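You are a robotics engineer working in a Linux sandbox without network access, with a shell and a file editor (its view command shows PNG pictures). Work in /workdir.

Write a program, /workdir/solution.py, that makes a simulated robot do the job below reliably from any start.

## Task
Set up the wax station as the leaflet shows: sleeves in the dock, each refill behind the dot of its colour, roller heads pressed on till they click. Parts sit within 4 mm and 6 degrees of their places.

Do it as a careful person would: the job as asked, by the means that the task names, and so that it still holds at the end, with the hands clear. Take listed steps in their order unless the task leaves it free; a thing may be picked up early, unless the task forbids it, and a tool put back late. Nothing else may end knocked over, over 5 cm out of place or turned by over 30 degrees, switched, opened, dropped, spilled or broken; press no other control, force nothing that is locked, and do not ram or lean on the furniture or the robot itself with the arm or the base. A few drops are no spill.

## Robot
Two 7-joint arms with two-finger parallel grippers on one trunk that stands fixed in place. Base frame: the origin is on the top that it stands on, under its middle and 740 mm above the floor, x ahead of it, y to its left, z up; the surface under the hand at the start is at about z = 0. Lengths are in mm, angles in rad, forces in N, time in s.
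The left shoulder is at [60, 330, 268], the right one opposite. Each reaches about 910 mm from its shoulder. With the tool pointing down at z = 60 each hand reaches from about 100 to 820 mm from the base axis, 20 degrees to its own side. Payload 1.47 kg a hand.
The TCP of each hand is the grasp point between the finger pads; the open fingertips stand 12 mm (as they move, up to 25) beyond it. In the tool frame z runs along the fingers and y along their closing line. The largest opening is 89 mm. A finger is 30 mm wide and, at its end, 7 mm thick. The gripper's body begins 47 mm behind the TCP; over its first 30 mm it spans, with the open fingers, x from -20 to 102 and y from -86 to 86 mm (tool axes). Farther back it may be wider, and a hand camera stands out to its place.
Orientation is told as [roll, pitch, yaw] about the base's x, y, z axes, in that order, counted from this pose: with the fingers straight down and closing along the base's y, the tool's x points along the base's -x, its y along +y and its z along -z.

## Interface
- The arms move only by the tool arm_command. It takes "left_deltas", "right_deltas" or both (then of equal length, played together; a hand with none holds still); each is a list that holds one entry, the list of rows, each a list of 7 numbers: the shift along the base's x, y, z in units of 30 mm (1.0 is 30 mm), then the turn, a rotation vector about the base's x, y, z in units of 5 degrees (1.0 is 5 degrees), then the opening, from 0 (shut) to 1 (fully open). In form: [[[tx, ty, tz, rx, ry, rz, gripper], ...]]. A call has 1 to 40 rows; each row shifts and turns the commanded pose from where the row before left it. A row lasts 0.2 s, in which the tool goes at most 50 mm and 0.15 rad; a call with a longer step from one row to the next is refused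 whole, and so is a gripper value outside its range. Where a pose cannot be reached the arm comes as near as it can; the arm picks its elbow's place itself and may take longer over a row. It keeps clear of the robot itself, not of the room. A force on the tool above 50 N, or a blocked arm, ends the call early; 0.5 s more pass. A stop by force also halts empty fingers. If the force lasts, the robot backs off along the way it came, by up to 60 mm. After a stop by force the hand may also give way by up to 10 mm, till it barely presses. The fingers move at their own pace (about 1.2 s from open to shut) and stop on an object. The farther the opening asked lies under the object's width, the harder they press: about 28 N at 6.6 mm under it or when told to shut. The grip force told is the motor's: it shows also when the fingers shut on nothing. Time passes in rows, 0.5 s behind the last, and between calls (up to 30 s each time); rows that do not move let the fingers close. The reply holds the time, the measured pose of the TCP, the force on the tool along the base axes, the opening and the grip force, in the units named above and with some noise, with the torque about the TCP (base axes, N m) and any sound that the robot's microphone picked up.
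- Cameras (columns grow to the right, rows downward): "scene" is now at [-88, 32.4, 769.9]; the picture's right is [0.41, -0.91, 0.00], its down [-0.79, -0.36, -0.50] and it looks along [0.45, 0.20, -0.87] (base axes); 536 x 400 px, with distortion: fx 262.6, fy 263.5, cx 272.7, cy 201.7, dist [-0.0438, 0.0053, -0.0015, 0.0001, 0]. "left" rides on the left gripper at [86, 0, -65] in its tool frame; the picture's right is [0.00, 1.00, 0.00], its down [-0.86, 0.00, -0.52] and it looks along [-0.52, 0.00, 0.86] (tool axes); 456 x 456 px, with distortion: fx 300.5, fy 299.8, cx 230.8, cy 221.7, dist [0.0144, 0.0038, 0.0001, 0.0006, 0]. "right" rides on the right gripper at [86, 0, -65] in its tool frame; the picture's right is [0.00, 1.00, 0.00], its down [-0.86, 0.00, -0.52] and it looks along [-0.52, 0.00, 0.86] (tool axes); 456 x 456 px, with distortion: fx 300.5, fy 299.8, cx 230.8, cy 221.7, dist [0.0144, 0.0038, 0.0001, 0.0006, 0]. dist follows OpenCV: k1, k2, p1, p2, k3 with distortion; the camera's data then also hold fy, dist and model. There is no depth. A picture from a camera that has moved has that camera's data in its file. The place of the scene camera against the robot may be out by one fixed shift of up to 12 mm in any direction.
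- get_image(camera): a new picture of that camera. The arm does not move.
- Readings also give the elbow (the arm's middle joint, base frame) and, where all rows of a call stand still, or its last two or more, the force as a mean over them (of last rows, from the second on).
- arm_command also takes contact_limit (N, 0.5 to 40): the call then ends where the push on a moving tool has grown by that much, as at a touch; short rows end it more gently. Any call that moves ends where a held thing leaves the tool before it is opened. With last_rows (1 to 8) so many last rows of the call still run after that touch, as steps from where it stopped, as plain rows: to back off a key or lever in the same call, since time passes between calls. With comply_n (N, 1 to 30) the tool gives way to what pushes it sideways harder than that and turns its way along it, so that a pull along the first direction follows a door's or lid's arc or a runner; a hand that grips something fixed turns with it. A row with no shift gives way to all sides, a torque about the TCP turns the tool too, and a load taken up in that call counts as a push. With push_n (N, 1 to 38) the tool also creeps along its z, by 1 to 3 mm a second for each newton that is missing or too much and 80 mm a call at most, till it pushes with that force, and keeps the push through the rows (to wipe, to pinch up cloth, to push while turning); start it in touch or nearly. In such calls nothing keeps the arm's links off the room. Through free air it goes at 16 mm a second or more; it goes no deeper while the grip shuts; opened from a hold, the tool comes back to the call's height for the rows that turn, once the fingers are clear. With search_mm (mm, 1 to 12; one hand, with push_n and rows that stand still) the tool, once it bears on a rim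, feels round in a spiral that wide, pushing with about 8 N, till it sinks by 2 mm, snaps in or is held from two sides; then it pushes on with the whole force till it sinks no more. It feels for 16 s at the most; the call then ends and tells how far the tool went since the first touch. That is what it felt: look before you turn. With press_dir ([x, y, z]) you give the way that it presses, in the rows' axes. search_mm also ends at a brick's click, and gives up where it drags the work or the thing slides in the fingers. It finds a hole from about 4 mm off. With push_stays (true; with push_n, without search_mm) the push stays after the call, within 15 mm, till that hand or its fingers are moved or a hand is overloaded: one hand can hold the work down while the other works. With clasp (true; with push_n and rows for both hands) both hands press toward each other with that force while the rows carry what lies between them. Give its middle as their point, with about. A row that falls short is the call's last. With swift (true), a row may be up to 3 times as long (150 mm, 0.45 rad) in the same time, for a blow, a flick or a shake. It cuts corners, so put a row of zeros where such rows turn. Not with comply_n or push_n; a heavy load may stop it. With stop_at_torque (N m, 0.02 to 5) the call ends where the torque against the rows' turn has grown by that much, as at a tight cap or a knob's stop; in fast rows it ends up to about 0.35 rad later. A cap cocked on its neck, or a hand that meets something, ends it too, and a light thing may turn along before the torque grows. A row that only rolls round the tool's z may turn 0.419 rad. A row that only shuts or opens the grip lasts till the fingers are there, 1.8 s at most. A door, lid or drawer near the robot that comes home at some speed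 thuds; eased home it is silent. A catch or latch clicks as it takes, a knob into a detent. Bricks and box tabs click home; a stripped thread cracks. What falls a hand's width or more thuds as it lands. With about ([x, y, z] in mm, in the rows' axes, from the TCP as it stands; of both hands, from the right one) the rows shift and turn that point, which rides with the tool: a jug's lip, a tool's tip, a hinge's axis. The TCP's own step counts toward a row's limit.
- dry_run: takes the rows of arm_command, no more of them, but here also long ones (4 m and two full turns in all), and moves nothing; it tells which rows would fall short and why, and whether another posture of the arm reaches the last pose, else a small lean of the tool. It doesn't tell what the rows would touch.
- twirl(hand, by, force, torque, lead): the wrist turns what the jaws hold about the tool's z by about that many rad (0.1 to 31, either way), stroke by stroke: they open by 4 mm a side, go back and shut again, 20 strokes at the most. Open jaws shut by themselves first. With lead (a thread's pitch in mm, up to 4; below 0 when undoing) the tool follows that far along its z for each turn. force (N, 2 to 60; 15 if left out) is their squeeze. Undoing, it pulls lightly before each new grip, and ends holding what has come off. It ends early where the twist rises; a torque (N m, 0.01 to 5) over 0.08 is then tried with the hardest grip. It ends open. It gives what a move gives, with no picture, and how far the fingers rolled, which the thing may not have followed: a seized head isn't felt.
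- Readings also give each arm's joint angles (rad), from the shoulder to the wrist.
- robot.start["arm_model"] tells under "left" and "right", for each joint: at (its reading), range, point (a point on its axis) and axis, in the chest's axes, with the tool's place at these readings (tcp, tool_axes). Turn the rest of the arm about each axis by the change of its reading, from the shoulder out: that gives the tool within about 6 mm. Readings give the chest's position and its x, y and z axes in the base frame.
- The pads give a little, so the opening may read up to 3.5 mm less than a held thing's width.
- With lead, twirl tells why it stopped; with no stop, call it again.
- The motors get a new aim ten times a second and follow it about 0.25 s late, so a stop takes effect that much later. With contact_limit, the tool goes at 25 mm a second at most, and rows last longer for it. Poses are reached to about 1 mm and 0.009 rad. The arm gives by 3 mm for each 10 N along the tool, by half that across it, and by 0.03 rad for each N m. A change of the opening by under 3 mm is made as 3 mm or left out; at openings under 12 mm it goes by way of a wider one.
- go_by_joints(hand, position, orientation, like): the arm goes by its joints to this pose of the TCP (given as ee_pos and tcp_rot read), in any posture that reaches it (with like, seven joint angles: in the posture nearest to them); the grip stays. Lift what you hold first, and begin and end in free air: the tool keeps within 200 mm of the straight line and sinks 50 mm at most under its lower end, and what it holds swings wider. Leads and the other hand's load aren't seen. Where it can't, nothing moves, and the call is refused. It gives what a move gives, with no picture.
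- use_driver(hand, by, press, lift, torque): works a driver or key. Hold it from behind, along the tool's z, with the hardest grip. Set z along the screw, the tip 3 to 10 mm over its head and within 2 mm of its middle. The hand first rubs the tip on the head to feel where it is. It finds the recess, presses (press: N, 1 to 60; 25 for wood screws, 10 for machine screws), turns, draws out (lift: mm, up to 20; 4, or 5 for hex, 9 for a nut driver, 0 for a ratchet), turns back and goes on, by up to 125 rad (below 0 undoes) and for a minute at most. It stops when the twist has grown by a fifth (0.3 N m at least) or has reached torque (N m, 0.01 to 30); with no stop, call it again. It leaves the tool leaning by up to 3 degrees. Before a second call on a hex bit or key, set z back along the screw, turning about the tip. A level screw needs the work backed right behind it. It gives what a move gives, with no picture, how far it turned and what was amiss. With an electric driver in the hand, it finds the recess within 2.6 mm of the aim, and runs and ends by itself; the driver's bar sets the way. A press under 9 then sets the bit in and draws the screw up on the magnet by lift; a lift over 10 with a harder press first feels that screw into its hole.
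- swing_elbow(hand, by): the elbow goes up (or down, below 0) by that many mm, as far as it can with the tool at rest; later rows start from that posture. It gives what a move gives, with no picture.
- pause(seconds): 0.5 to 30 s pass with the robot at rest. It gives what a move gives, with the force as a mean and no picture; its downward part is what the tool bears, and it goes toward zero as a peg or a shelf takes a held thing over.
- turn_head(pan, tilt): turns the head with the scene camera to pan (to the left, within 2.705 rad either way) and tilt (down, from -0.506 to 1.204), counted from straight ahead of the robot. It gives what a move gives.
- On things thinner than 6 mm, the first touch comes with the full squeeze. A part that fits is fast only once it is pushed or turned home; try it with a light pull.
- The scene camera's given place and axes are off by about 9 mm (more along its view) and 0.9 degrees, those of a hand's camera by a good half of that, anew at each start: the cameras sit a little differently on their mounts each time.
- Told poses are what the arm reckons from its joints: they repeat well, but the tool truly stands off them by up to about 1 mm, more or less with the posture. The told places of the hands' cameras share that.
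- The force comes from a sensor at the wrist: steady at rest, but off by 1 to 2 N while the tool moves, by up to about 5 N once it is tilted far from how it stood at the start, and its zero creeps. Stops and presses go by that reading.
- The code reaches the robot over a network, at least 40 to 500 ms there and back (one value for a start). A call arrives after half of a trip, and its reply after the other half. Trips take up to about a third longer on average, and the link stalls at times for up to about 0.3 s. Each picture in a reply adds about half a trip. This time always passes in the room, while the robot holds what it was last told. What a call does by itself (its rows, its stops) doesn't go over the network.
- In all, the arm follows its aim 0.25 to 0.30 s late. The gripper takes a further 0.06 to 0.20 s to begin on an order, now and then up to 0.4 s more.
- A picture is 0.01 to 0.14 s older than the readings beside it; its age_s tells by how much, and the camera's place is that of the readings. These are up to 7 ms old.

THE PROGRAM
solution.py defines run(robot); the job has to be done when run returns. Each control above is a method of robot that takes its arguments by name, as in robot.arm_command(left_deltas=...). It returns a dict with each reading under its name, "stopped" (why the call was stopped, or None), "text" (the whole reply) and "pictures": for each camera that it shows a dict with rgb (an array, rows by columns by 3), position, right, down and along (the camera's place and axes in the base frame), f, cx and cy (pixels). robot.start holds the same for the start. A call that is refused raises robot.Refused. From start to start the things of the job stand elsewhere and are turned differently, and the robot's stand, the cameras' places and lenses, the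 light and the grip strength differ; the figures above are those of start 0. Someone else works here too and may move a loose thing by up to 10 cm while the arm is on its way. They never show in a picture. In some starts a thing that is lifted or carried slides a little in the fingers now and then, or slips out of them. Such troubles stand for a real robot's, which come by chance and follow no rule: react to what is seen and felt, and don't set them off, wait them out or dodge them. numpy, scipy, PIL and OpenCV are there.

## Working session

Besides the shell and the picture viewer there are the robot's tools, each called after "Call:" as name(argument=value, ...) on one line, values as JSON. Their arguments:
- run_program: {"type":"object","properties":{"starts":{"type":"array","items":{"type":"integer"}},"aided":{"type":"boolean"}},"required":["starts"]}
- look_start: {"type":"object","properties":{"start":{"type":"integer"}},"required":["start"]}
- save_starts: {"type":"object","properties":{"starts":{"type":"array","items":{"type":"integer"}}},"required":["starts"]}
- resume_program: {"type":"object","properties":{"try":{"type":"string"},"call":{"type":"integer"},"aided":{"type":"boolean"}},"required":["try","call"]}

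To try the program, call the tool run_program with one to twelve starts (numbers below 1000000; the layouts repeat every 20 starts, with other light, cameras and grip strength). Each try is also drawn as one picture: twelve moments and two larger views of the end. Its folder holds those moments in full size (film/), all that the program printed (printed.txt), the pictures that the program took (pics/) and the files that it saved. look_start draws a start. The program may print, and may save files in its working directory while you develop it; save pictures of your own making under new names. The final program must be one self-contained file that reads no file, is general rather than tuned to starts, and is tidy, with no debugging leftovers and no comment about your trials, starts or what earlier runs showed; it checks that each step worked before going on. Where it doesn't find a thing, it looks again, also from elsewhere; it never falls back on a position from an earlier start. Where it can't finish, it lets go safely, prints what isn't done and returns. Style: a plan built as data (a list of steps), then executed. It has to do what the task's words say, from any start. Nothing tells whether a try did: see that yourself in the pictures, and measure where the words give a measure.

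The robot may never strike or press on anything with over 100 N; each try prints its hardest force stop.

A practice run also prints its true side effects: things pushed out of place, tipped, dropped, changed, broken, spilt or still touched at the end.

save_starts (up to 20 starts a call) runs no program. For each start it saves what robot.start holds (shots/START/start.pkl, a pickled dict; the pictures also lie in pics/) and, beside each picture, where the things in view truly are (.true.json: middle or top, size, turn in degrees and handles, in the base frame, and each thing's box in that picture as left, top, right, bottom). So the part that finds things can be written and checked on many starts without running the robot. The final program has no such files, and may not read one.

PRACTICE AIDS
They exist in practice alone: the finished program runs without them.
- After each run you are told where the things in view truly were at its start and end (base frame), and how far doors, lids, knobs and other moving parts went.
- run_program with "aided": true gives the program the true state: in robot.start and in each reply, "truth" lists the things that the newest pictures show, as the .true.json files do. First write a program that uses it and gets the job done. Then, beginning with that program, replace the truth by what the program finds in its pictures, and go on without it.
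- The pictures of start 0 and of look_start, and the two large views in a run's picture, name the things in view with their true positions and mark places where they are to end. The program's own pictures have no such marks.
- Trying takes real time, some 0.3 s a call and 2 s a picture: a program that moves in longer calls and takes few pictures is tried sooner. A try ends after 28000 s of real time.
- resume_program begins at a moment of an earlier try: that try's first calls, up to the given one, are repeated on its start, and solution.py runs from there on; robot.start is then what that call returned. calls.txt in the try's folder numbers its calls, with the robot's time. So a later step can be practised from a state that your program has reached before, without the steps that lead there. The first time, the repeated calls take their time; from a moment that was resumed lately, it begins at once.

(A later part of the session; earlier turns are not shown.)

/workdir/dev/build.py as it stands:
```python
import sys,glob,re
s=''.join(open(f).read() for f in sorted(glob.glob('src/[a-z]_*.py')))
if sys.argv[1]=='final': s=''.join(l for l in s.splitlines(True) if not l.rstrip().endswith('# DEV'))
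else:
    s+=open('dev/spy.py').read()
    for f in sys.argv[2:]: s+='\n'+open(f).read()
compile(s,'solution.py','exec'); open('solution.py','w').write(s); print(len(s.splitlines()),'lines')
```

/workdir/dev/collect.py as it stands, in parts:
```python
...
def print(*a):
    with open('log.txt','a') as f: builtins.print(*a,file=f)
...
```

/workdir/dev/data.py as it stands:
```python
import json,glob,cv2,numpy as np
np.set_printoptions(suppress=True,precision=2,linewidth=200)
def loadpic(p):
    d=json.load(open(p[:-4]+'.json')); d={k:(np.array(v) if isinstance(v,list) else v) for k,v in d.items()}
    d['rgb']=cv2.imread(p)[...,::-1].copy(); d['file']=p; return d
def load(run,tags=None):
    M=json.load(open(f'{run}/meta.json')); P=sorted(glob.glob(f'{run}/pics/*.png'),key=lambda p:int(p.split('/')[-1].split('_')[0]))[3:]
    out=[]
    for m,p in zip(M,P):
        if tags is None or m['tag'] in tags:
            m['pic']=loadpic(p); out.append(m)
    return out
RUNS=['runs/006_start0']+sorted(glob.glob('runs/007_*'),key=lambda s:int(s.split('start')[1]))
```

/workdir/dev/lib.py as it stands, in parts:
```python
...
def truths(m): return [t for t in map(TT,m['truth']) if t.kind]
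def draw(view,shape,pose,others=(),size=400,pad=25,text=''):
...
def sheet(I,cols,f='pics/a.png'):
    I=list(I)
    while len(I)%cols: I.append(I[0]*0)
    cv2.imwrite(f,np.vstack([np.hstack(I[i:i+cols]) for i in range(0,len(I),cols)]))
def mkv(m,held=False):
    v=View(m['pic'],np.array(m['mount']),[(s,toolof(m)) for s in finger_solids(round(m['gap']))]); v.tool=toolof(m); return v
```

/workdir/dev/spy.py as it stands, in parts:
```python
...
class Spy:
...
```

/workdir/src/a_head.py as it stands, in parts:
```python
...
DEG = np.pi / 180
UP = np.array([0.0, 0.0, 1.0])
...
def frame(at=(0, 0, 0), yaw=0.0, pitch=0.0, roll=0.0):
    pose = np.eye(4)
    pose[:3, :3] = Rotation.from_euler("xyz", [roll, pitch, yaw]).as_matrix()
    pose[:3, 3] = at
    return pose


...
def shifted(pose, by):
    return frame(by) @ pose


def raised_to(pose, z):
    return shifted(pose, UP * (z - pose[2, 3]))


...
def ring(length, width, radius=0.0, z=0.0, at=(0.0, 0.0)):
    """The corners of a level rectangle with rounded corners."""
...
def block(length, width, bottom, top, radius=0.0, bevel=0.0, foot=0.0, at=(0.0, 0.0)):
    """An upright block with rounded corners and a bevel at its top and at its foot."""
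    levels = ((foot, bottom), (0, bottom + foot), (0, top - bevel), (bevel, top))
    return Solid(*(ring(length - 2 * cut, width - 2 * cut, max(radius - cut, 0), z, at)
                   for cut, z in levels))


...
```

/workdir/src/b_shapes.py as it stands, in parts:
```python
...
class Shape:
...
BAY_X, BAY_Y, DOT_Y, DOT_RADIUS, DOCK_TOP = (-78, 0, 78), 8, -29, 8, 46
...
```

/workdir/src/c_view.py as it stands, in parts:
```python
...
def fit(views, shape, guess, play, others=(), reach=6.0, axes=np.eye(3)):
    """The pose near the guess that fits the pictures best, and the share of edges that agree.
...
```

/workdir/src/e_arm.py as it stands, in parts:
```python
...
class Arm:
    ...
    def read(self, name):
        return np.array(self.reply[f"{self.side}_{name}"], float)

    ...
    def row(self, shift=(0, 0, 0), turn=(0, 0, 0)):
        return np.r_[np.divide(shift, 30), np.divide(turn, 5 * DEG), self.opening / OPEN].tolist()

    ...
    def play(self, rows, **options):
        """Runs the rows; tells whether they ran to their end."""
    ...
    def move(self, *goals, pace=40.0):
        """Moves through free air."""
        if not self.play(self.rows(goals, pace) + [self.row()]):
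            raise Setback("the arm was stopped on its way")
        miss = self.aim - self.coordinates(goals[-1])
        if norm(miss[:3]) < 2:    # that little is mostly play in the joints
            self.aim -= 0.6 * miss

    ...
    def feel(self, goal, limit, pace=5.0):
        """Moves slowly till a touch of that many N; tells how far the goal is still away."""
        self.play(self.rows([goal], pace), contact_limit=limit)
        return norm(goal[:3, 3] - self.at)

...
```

```bash
cd /workdir && for f in runs/014_*/log.txt; do echo -n "$f "; grep 'large dock' $f | head -1 | cut -c1-130;  grep calib $f | tail -1; done; grep 'large dock' runs/014_*/log.txt | grep '^[^ ]*:#22 '
```

```text
runs/014_start0/log.txt #12 large dock <372.5 195.2 0.0 y-72.9 t0>(err 6.5 2.2 0.0 y0.1) [0.53, 0.36, 0.39, 0.27, 0.39, 0.27]
#28 calib 24 0.20 <366.5 193.3 0.0 y-72.9 t0> <5.9 -1.3 2.0 y-0.1 t0>
runs/014_start1/log.txt #12 large dock <382.9 70.6 0.0 y-100.5 t0>(err -0.1 -7.4 0.0 y0.5) [0.39, 0.28, 0.26, 0.18, 0.31, 0.24]
#28 calib 25 0.21 <383.1 78.4 0.0 y-100.7 t0> <-1.9 4.7 -0.1 y-0.7 t0>
runs/014_start10/log.txt #12 large dock <381.2 185.8 -0.0 y-85.7 t0>(err 0.2 -2.2 -0.0 y0.3) [0.52, 0.34, 0.38, 0.26, 0.37, 0.17]
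#28 calib 32 0.19 <380.8 187.3 0.0 y-85.7 t0> <0.5 -0.7 5.6 y0.1 t0>
runs/014_start11/log.txt #12 large dock <375.4 190.9 0.0 y-109.0 t0>(err 4.4 -1.1 -0.0 y-0.0) [0.42, 0.26, 0.32, 0.19, 0.32, 0.21]
#28 calib 25 0.18 <371.1 192.2 0.0 y-108.8 t0> <2.1 0.2 5.6 y0.2 t0>
runs/014_start12/log.txt #12 large dock <362.1 199.5 0.0 y-87.4 t0>(err 4.1 -1.5 -0.0 y-0.4) [0.56, 0.39, 0.4, 0.29, 0.37, 0.27]
#28 calib 20 0.19 <357.5 201.2 0.0 y-87.4 t0> <5.7 0.5 2.2 y0.1 t0>
runs/014_start14/log.txt #12 large dock <349.7 172.8 0.0 y-83.3 t0>(err 2.7 0.8 0.0 y-0.3) [0.51, 0.32, 0.35, 0.22, 0.36, 0.23]
#28 calib 21 0.24 <347.9 172.6 0.0 y-83.3 t0> <0.0 0.5 4.2 y0.0 t0>
runs/014_start4/log.txt #12 large dock <378.7 186.0 0.0 y-94.6 t0>(err -4.3 2.0 0.0 y0.4) [0.53, 0.34, 0.35, 0.25, 0.39, 0.27]
#28 calib 27 0.17 <382.6 184.2 0.0 y-94.6 t0> <-2.4 0.2 1.3 y-0.3 t0>
runs/014_start5/log.txt #12 large dock <394.4 125.1 0.0 y-91.4 t0>(err -3.6 -8.9 0.0 y0.6) [0.38, 0.26, 0.23, 0.17, 0.27, 0.2]
#28 calib 24 0.39 <399.7 134.2 0.0 y-91.9 t0> <-3.0 4.2 -0.6 y-0.7 t1>
runs/014_start6/log.txt #12 large dock <408.6 132.0 0.0 y-94.1 t0>(err 9.6 -4.0 0.0 y-0.1) [0.42, 0.27, 0.31, 0.22, 0.34, 0.24]
#28 calib 21 0.18 <398.7 136.4 0.0 y-94.2 t0> <2.5 0.3 6.1 y-0.3 t1>
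runs/014_start7/log.txt #12 large dock <348.3 183.8 0.0 y-84.8 t0>(err 2.3 -0.2 0.0 y0.2) [0.48, 0.29, 0.34, 0.23, 0.32, 0.2]
#28 calib 16 0.18 <346.1 184.5 0.0 y-84.7 t0> <2.3 1.6 0.1 y-0.5 t0>
runs/014_start8/log.txt #12 large dock <341.2 188.8 0.0 y-88.6 t0>(err 3.2 1.8 -0.0 y0.4) [0.53, 0.38, 0.37, 0.27, 0.39, 0.28]
#28 calib 24 0.19 <337.8 186.6 0.0 y-88.6 t0> <3.4 -5.9 -5.1 y-0.0 t0>
runs/014_start9/log.txt #12 large dock <332.3 190.9 0.0 y-96.3 t0>(err 1.3 -1.1 0.0 y-0.3) [0.53, 0.39, 0.38, 0.28, 0.39, 0.29]
#28 calib 30 0.19 <330.2 192.8 0.0 y-96.4 t0> <0.5 1.2 -3.8 y-0.1 t0>
```

View /workdir/runs/014_start1/film.png

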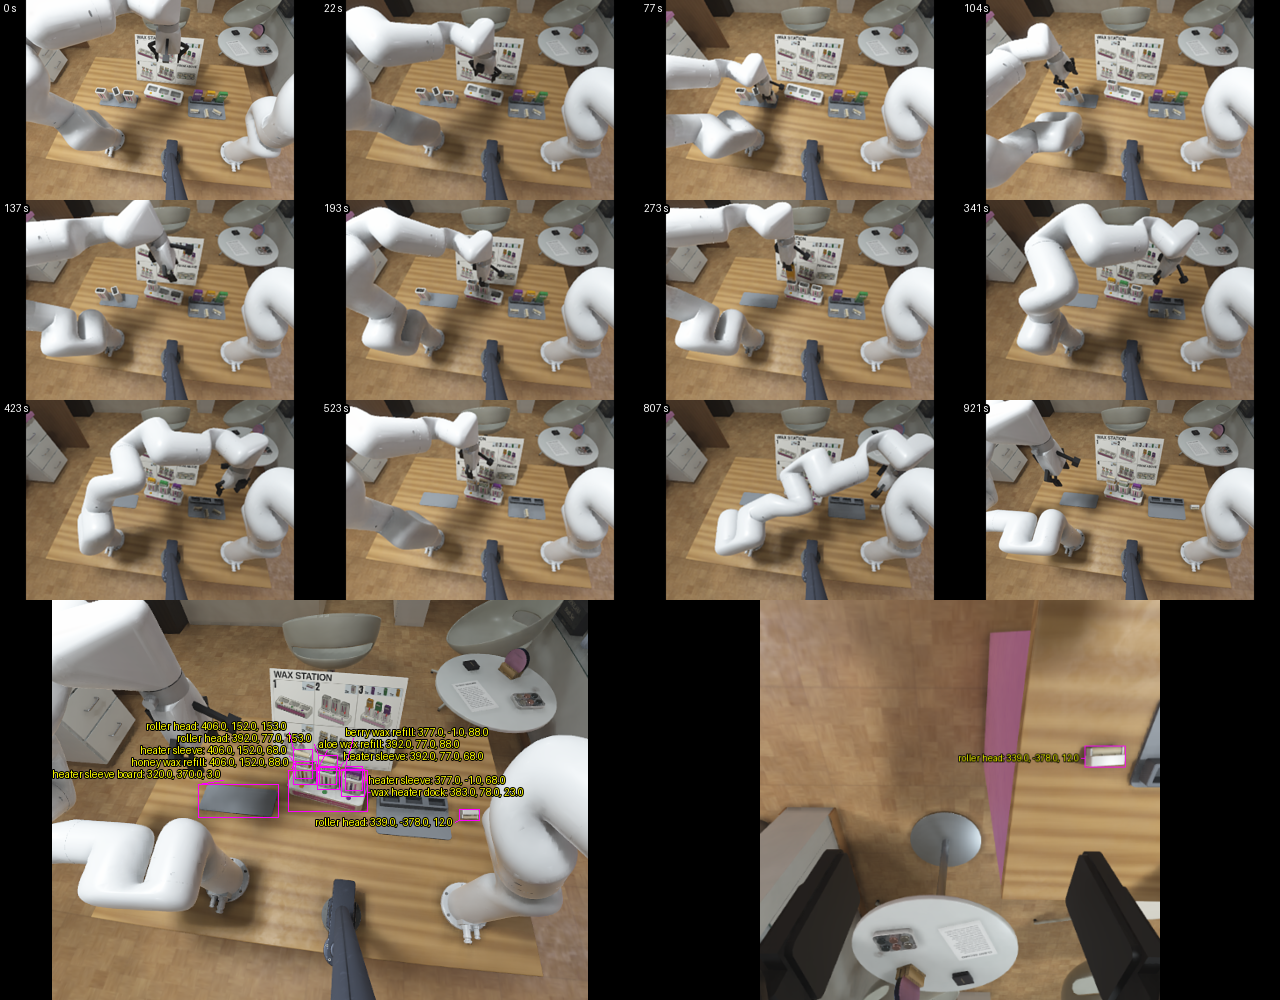

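```bash
cd /workdir && grep 'large dock' runs/014_*/log.txt | grep '\[0\.[123]' | cut -c1-160; cat > dev/t12.py <<'E'
exec(open('dev/lib.py').read())
I=[]
for run in ['runs/014_start14','runs/014_start5']:
    M=load(run); k=[i for i,m in enumerate(M) if m['tag']=='insert'][0]
    for m in (M[k],M[12]):
        v=mkv(m); v.mount=np.array(M[k]['mount']); T=truths(m)
        t=[t for t in T if t.kind=='dock'][0]
        pose={'14':frame((347.9,172.6,0),-83.3*DEG),'t5':frame((399.7,134.2,0),-91.9*DEG)}[run[-2:]]
        I.append(draw(v,t.shape,pose,[],size=700,pad=8))
sheet(I,2)
E
python3 dev/t12.py
```

```text
runs/014_start1/log.txt:#12 large dock <382.9 70.6 0.0 y-100.5 t0>(err -0.1 -7.4 0.0 y0.5) [0.39, 0.28, 0.26, 0.18, 0.31, 0.24]
runs/014_start1/log.txt:#312 large dock <348.9 -191.2 0.0 y-92.0 t0>(err -34.1 -269.2 0.0 y9.0) [0.18, 0.18, 0.22, 0.18, 0.19, 0.17]
runs/014_start5/log.txt:#12 large dock <394.4 125.1 0.0 y-91.4 t0>(err -3.6 -8.9 0.0 y0.6) [0.38, 0.26, 0.23, 0.17, 0.27, 0.2]
```

View /workdir/pics/a.png

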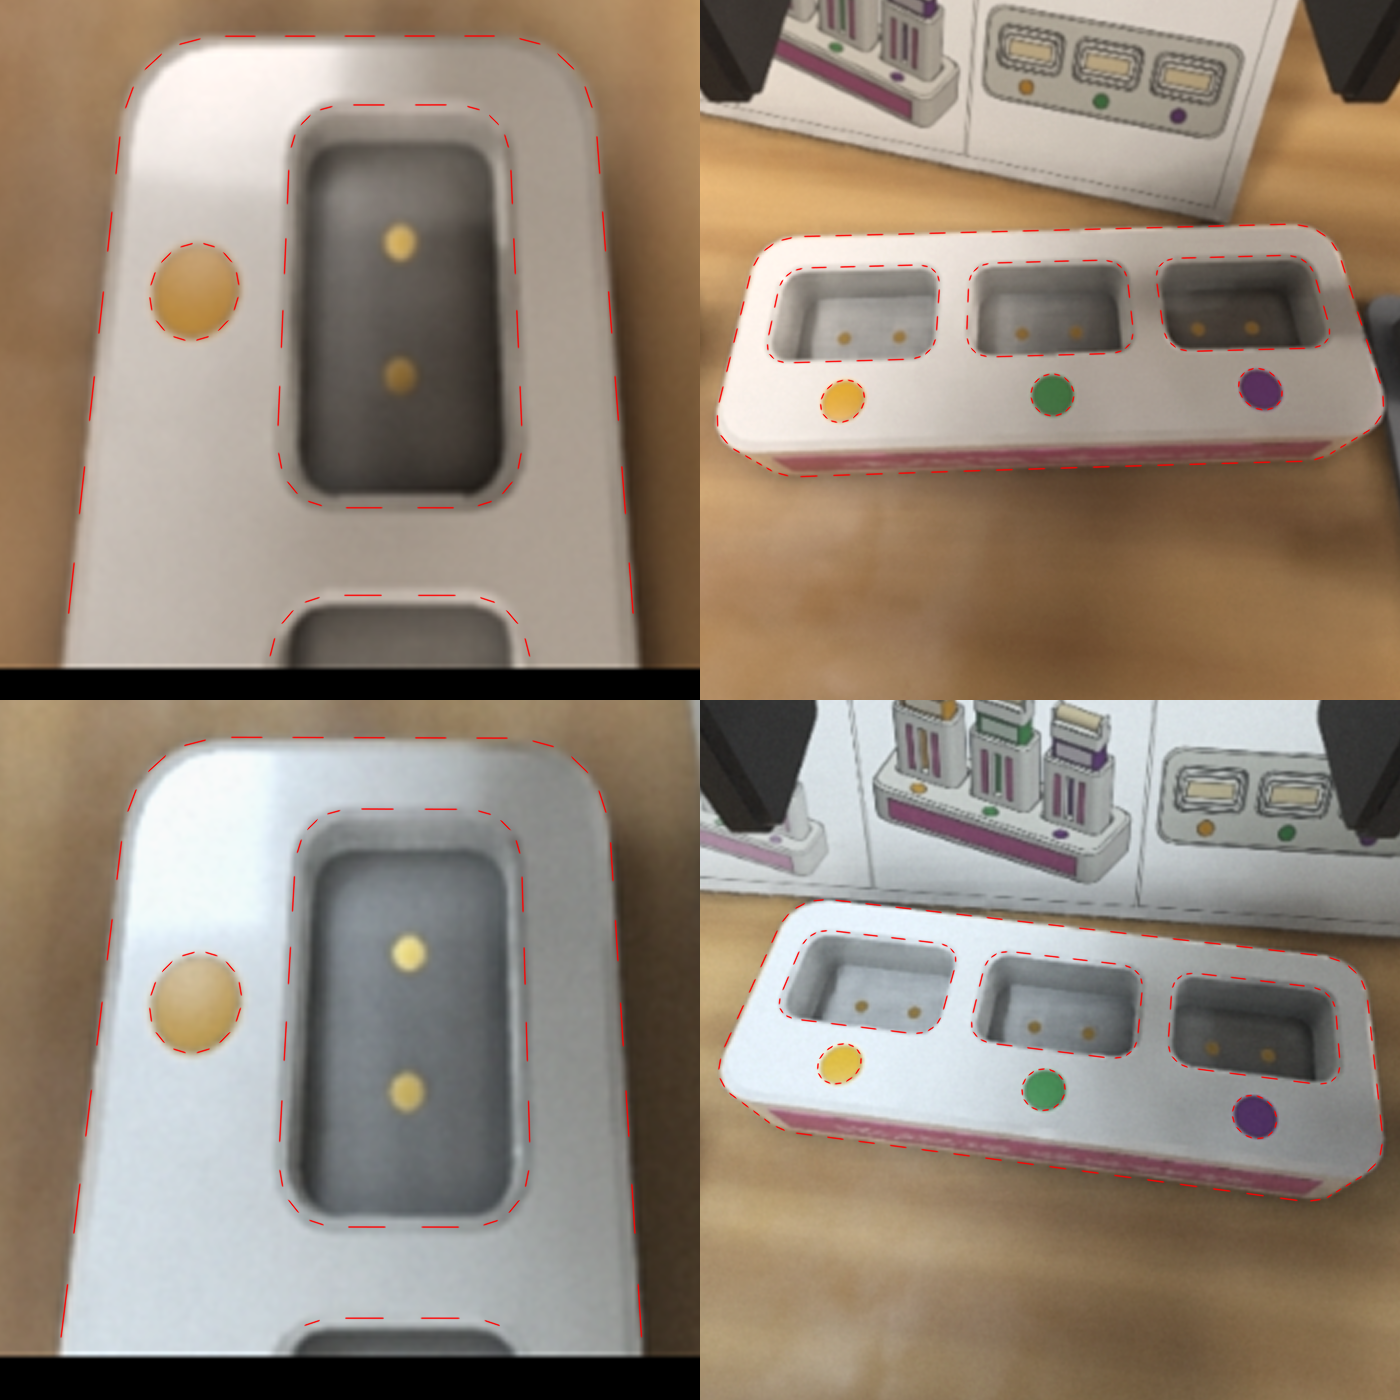

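```bash
cd /workdir && cat > dev/t15.py <<'E'
exec(open('dev/lib.py').read())
import re
D=[]
for run in sorted(glob.glob('runs/014_*')):
    M=load(run); l=[l for l in open(run+'/log.txt') if 'calib' in l][-1]
    x,y,yaw=map(float,re.search(r'<(\S+) (\S+) \S+ y(\S+)',l).groups()); pose=frame((x,y,0),yaw*DEG); mount=np.array(M[-1]['mount'])
    ms=[m for m in M if m['tag']=='insert' and m['held']=='sleeve']
    for m in ms[-2:]+ms[:1]+M[5:13:3]:
        v=mkv(m); v.mount=mount; T=[t for t in truths(m) if t.kind=='sleeve' and t.pose[2,3]>10]
        D.append((v,pose,T))
def mk(r,b,L,W,ri,zi,dr,foot):
    return Shape((250, 92, 46), [block(250, 92, 0, DOCK_TOP, radius=r, bevel=b,foot=foot)],
                  [(ring(L, W, ri, zi, (x, BAY_Y)), UP) for x in BAY_X]
                  + [(ring(2*dr, 2*dr, dr, DOCK_TOP, (x, DOT_Y)), UP) for x in BAY_X])
q=np.array([16,3,63,39,8,44.5,8.2,0])
def score(q):
    s=mk(*q); R=[fit([v],s,p,(.3,.3,0,0,0,.1),o,reach=1.5) for v,p,o in D]
    return np.mean([r[1] for r in R])
best=score(q); print(best,score([16,3,66,42,9,45,8.2,0]))
for step in(1,.5,.25):
  for it in range(2):
    for i in range(len(q)):
        for sg in(1,-1):
            while True:
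                p=q.copy(); p[i]+=sg*step
                if p.min()<0: break
                s=score(p)
                if s>best+1e-4: best,q=s,p
                else: break
    print(q,best,flush=True)
E
python3 dev/t15.py
cat > dev/x2.py <<'E'
def run(robot):
    robot=Spy(robot); arm=Arm(robot,'left'); arm.opening=0; home=arm.tool
    for off in OFFS:
        arm.move(home@frame((*off,0)),pace=10)
        arm.feel(shifted(arm.tool,-UP*DOWN),10,pace=PACE)
        a=arm.at; t=arm.reply['time']
        print(off,'touch',(a-home[:3,3]).round(1),arm.read('wrist_force'),arm.read('wrist_torque'))
        arm.play([arm.row()]*2,push_n=12,search_mm=4)
        print('   ->',(arm.at-home[:3,3]).round(1),arm.read('wrist_force'),arm.read('tcp_rot').round(3),round(arm.reply['time']-t,1),arm.reply['stopped'],[l for l in arm.reply['text'].split('\n') if not l.startswith(('left','right','chest','head pan','time'))])
        arm.move(raised_to(arm.tool,home[2,3]),pace=10)
OFFS=[(0,0),(2,0),(-3,0),(0,-1.5),(2,4)]; DOWN=45; PACE=5
E
python3 dev/build.py dev dev/x2.py; sed -n 42,47p runs/014_start14/calls.txt | cut -c1-120
```

```text
0.7741262943092905 0.6092345396625123
[15.   3.  63.  39.   8.  43.5  8.2  2. ] 0.7807605350599951
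[15.   3.  63.  39.   8.  43.5  8.2  2. ] 0.7807605350599951
[15.   2.5 63.  39.5  8.  43.5  7.7  2.5] 0.7890377312364768
[15.5  2.5 63.  39.5  8.  43.5  7.7  2.5] 0.7925810369568662
[15.5   2.5  63.   39.25  7.75 43.75  7.95  2.75] 0.8080139272467383
[15.75  2.5  63.   39.25  7.75 43.75  7.95  2.75] 0.8083046011033177
1269 lines
42 79.8 s arm_command
43 80.1 s get_image
44 81.6 s arm_command
45 83.3 s arm_command
46 84.9 s arm_command
47 86.8 s arm_command
```

Call:
resume_program(try="014_start14", call=44)

```text
start 14: the program ran to its end; ended at 133 s after 20 calls; force stops 0; side effects: wax heater2 is still touched; picture: runs/015_start14/film.png
truly, at the start (base frame, mm): wax heater dock middle [347.0, 172.0, 23.0], turned -83.0 degrees; heater sleeve middle [320.0, 558.0, 56.0], turned -90.0 degrees; honey wax refill middle [360.0, -90.0, 66.0], turned -90.0 degrees; heater sleeve middle [314.0, 492.0, 56.0], turned -176.0 degrees; aloe wax refill middle [360.0, -162.0, 66.0], turned -90.0 degrees; heater sleeve middle [320.0, 382.0, 56.0], turned -90.0 degrees; berry wax refill middle [360.0, -18.0, 66.0], turned -90.0 degrees; roller head middle [280.0, -10.0, 21.0], turned -90.0 degrees; roller head middle [280.0, -90.0, 21.0], turned -90.0 degrees; roller head middle [280.0, -170.0, 21.0], turned -90.0 degrees; wax refill board middle [320.0, -90.0, 15.0], turned -90.0 degrees; wax station leaflet middle [560.0, 278.0, 133.0], turned -100.0 degrees
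truly, at the end (base frame, mm): wax heater dock middle [347.0, 172.0, 23.0], turned -83.0 degrees; heater sleeve middle [320.0, 558.0, 56.0], turned -90.0 degrees; honey wax refill middle [360.0, -90.0, 66.0], turned -90.0 degrees; heater sleeve middle [314.0, 492.0, 56.0], turned -176.0 degrees; aloe wax refill middle [360.0, -162.0, 66.0], turned -90.0 degrees; heater sleeve middle [346.0, 250.0, 106.0], turned -84.0 degrees; berry wax refill middle [360.0, -18.0, 66.0], turned -90.0 degrees; roller head middle [280.0, -10.0, 21.0], turned -90.0 degrees; roller head middle [280.0, -90.0, 21.0], turned -90.0 degrees; roller head middle [280.0, -170.0, 21.0], turned -90.0 degrees; wax station leaflet middle [560.0, 278.0, 133.0], turned -100.0 degrees; heater sleeve board middle [320.0, 470.0, 3.0], turned -90.0 degrees; wax refill board middle [320.0, -90.0, 15.0], turned -90.0 degrees
(0, 0) touch [ -0.4  -0.3 -37.6] [-1.   0.3  0.8] [-0.03  0.08  0.05]
   -> [ -2.8   1.5 -36.8] [0.2 0.  0.7] [-0.016  0.018  1.677] 6.7 stopped in row 2 (left hand): it sank and bears again, or is held from two sides; the commanded pose is now the measured one ['the left tool went since the first touch: [-2.7, 2.0, 0.5]', 'stopped in row 2 (left hand): it sank and bears again, or is held from two sides; the commanded pose is now the measured one']
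(2, 0) touch [  0.5  -1.2 -10.6] [-1.1  1.2  0.4] [0.02 0.11 0.02]
   -> [ -0.4  -0.3 -37.7] [-0.2  0.5  0.4] [-0.002  0.011  1.693] 4.9 stopped in row 2 (left hand): it sank and bears again, or is held from two sides; the commanded pose is now the measured one ['the left tool went since the first touch: [-1.5, 1.2, -27.2]', 'stopped in row 2 (left hand): it sank and bears again, or is held from two sides; the commanded pose is now the measured one']
(-3, 0) touch [  0.4   2.5 -10.2] [-0.2  0.4  0.7] [0.03 0.05 0.03]
   -> [ -0.3  -0.1 -37.6] [-0.2  0.7  0.6] [0.009 0.019 1.683] 5.6 stopped in row 2 (left hand): it sank and bears again, or is held from two sides; the commanded pose is now the measured one ['the left tool went since the first touch: [-0.1, -2.7, -27.5]', 'stopped in row 2 (left hand): it sank and bears again, or is held from two sides; the commanded pose is now the measured one']
(0, -1.5) touch [ 2.3 -0.1 -9.9] [ 0.1  0.3 -1.1] [-0.08  0.04  0.  ]
   -> [ -0.3   0.1 -37.8] [-0.4  0.6  0.6] [0.005 0.014 1.677] 6.7 stopped in row 2 (left hand): it sank and bears again, or is held from two sides; the commanded pose is now the measured one ['the left tool went since the first touch: [-2.9, -0.4, -28.0]', 'stopped in row 2 (left hand): it sank and bears again, or is held from two sides; the commanded pose is now the measured one']
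(2, 4) touch [ -2.9  -2.1 -11.5] [ 1.4  0.8 -0.3] [-0.04 -0.06  0.02]
   -> [ -0.4  -0.5 -37.7] [-0.3  0.4  0.5] [0.009 0.007 1.675] 3.5 stopped in row 2 (left hand): it sank and bears again, or is held from two sides; the commanded pose is now the measured one ['the left tool went since the first touch: [2.0, 1.4, -26.4]', 'stopped in row 2 (left hand): it sank and bears again, or is held from two sides; the commanded pose is now the measured one']
```

```bash
cd /workdir && grep INSERT runs/014_start9/log.txt | cut -c1-70
```

```text
#45   INSERT sleeve in bay 1 (0, 0) left -0.44 [-0.40 0.00 0.60]
#69   INSERT sleeve in bay 2 (0, 0) left -0.85 [0.00 1.00 0.80]
#94   INSERT sleeve in bay 3 (0, 0) left -0.66 [0.00 0.40 0.30]
#118   INSERT refill in bay 1 (0, 0) left -0.25 [0.20 0.10 0.30]
#142   INSERT refill in bay 2 (0, 0) left -0.57 [-0.30 0.70 0.50]
#166   INSERT refill in bay 3 (0, 0) left -1.00 [-0.20 0.00 0.30]
#190   INSERT head in bay 1 (0, 0) left 4.82 [-0.20 1.50 0.50]
#223   INSERT head in bay 2 (0, 0) left 4.90 [-0.10 -0.10 0.40]
#259   INSERT head in bay 3 (0, 0) left 4.77 [-0.10 0.60 1.30]
```

```bash
cd /workdir && sed -i 's/^OFFS=.*/OFFS=[(2.5,0),(-4,0),(0,-2.5),(2,3),(-6,1)]; DOWN=30; PACE=5/; s/,arm.reply\[.stopped.\],\[l for l/,[l[:75] for l/' dev/x2.py && python3 dev/build.py dev dev/x2.py
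```

```text
1269 lines
```

Call:
resume_program(try="014_start9", call=117)

```text
start 9: the program ran to its end; ended at 293 s after 20 calls; force stops 0; side effects: wax refill0 is still touched; picture: runs/016_start9/film.png
truly, at the start (base frame, mm): wax heater dock middle [331.0, 192.0, 23.0], turned -96.0 degrees; heater sleeve middle [316.0, 562.0, 56.0], turned -88.0 degrees; honey wax refill middle [360.0, -90.0, 66.0], turned -90.0 degrees; heater sleeve middle [302.0, 484.0, 56.0], turned 170.0 degrees; aloe wax refill middle [360.0, -162.0, 66.0], turned -90.0 degrees; heater sleeve middle [323.0, 386.0, 56.0], turned -88.0 degrees; berry wax refill middle [360.0, -18.0, 66.0], turned -90.0 degrees; roller head middle [280.0, -10.0, 21.0], turned -90.0 degrees; roller head middle [280.0, -90.0, 21.0], turned -90.0 degrees; roller head middle [280.0, -170.0, 21.0], turned -90.0 degrees; wax station leaflet middle [543.0, 267.0, 133.0], turned -97.0 degrees; wax refill board middle [320.0, -90.0, 15.0], turned -90.0 degrees; heater sleeve board middle [320.0, 474.0, 3.0], turned -88.0 degrees
truly, at the end (base frame, mm): wax heater dock middle [331.0, 192.0, 23.0], turned -96.0 degrees; heater sleeve middle [330.0, 115.0, 68.0], turned 83.0 degrees; honey wax refill middle [346.0, 277.0, 180.0], turned -97.0 degrees; heater sleeve middle [348.0, 269.0, 68.0], turned 83.0 degrees; aloe wax refill middle [360.0, -162.0, 66.0], turned -90.0 degrees; heater sleeve middle [340.0, 190.0, 68.0], turned -97.0 degrees; berry wax refill middle [360.0, -18.0, 66.0], turned -90.0 degrees; roller head middle [280.0, -10.0, 21.0], turned -90.0 degrees; roller head middle [280.0, -90.0, 21.0], turned -90.0 degrees; roller head middle [280.0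, -170.0, 21.0], turned -90.0 degrees; wax station leaflet middle [543.0, 267.0, 133.0], turned -97.0 degrees; heater sleeve board middle [320.0, 474.0, 3.0], turned -88.0 degrees; wax refill board middle [320.0, -90.0, 15.0], turned -90.0 degrees
(2.5, 0) touch [  0.1  -1.8 -29.8] [ 0.3  1.  -0.9] [0.09 0.02 0.  ]
   -> [  1.2   2.4 -97.3] [-1.3 -0.9  5.9] [0.    0.007 1.477] 21.4 ['the left tool went since the first touch: [0.7, 3.7, -0.3]']
(-4, 0) touch [ 1.   4.3 -9.4] [-0.2  0.4  0.1] [0.03 0.03 0.  ]
   -> [  1.6   1.9 -89.6] [ 0.1  1.1 -1.8] [0.005 0.028 1.452] 11.0 ['the left tool went since the first touch: [0.9, -2.3, -80.1]']
(0, -2.5) touch [  2.2  -0.8 -30.2] [-0.1  0.3 -1.2] [-0.02  0.05 -0.01]
   -> [ -2.6   1.5 -97. ] [ 0.8 -1.   7.5] [-0.016  0.012  1.461] 21.2 ['the left tool went since the first touch: [-5.2, 1.9, 0.0]']
(2, 3) touch [ -3.1  -1.4 -30.3] [ 0.   0.2 -1.3] [ 0.02 -0.01  0.01]
   -> [ -3.2  -1.6 -96.8] [2.8 1.3 5.8] [-0.021  0.011  1.463] 21.2 ['the left tool went since the first touch: [-2.0, -0.3, 0.0]']
(-6, 1) touch [ 0.4  6.7 -9.7] [ 0.2  0.2 -1.4] [-0.01  0.03 -0.01]
   -> [  0.4   7.1 -10. ] [ 0.7 -0.3  7.6] [-0.016 -0.004  1.447] 17.2 ['the left tool went since the first touch: [-0.6, 0.9, -0.1]']
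```

```bash
cd /workdir && sed -i 's/^OFFS=.*/OFFS=[(2,0),(-3,0),(0,-2),(2,3),(-1.5,1.5),(0,3)]; DOWN=20; PACE=2/; s/push_n=12/push_n=9/' dev/x2.py && python3 dev/build.py dev dev/x2.py
```

```text
1269 lines
```

Call:
resume_program(try="014_start9", call=189)

```text
start 9: the program ran to its end; ended at 409 s after 24 calls; force stops 0; side effects: wax head0 is still touched; picture: runs/017_start9/film.png
truly, at the start (base frame, mm): wax heater dock middle [331.0, 192.0, 23.0], turned -96.0 degrees; heater sleeve middle [316.0, 562.0, 56.0], turned -88.0 degrees; honey wax refill middle [360.0, -90.0, 66.0], turned -90.0 degrees; heater sleeve middle [302.0, 484.0, 56.0], turned 170.0 degrees; aloe wax refill middle [360.0, -162.0, 66.0], turned -90.0 degrees; heater sleeve middle [323.0, 386.0, 56.0], turned -88.0 degrees; berry wax refill middle [360.0, -18.0, 66.0], turned -90.0 degrees; roller head middle [280.0, -10.0, 21.0], turned -90.0 degrees; roller head middle [280.0, -90.0, 21.0], turned -90.0 degrees; roller head middle [280.0, -170.0, 21.0], turned -90.0 degrees; wax station leaflet middle [543.0, 267.0, 133.0], turned -97.0 degrees; wax refill board middle [320.0, -90.0, 15.0], turned -90.0 degrees; heater sleeve board middle [320.0, 474.0, 3.0], turned -88.0 degrees
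truly, at the end (base frame, mm): wax heater dock middle [331.0, 192.0, 23.0], turned -96.0 degrees; heater sleeve middle [331.0, 114.0, 68.0], turned 83.0 degrees; honey wax refill middle [344.0, 268.0, 97.0], turned -96.0 degrees; heater sleeve middle [346.0, 269.0, 69.0], turned 84.0 degrees; aloe wax refill middle [340.0, 191.0, 88.0], turned -97.0 degrees; heater sleeve middle [340.0, 190.0, 68.0], turned -96.0 degrees; berry wax refill middle [331.0, 114.0, 88.0], turned -97.0 degrees; roller head middle [341.0, 268.0, 167.0], turned -97.0 degrees; roller head middle [280.0, -90.0, 21.0], turned -90.0 degrees; roller head middle [280.0, -170.0, 21.0], turned -90.0 degrees; wax station leaflet middle [543.0, 267.0, 133.0], turned -97.0 degrees; heater sleeve board middle [320.0, 474.0, 3.0], turned -88.0 degrees; wax refill board middle [320.0, -90.0, 15.0], turned -90.0 degrees
(2, 0) touch [ 1.1 -2.2 -9.8] [-0.2  0.3  0.9] [ 0.03  0.03 -0.01]
   -> [ 1.4 -2.1 -9.9] [-0.6 -0.7  7.1] [-0.002 -0.007  1.428] 17.2 ['the left tool went since the first touch: [0.1, 0.3, 0.1]']
(-3, 0) touch [ 1.3  4.1 -9.9] [ 0.1 -0.1  0.7] [-0.05  0.   -0.01]
   -> [ -0.8   1.  -12.3] [ 0.5 -0.7  8.7] [ 0.005 -0.01   1.454] 17.2 ['the left tool went since the first touch: [-2.8, -2.9, -2.4]']
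(0, -2) touch [ 3.5 -0.7 -9.9] [ 0.1 -0.2  0.5] [-0.03  0.05 -0.01]
   -> [  6.6   3.9 -11.3] [-1.6 -0.9  8. ] [ 0.009 -0.009  1.443] 17.2 ['the left tool went since the first touch: [2.8, 4.9, -1.4]']
(2, 3) touch [ -2.2  -2.  -10.2] [0.  0.2 0.5] [-0.02  0.02  0.  ]
   -> [-1.5 -0.9 -9.8] [ 0.  -0.5  8.1] [-0.007 -0.002  1.438] 17.2 ['the left tool went since the first touch: [0.0, 0.8, 0.1]']
(-1.5, 1.5) touch [ -0.6   1.2 -12. ] [-0.2  1.   0.6] [ 0.01  0.04 -0.02]
   -> [ -0.1   1.5 -13.4] [-0.3  3.   7.3] [-0.009 -0.004  1.438] 17.2 ['the left tool went since the first touch: [0.1, 0.5, -1.6]']
(0, 3) touch [ -1.4   0.5 -13.6] [0.4 1.  0.2] [-0.09  0.    0.  ]
   -> [ -3.8   1.3 -13.2] [1.7 2.3 6. ] [-0.007 -0.007  1.441] 17.2 ['the left tool went since the first touch: [-1.9, 1.2, 0.3]']
```

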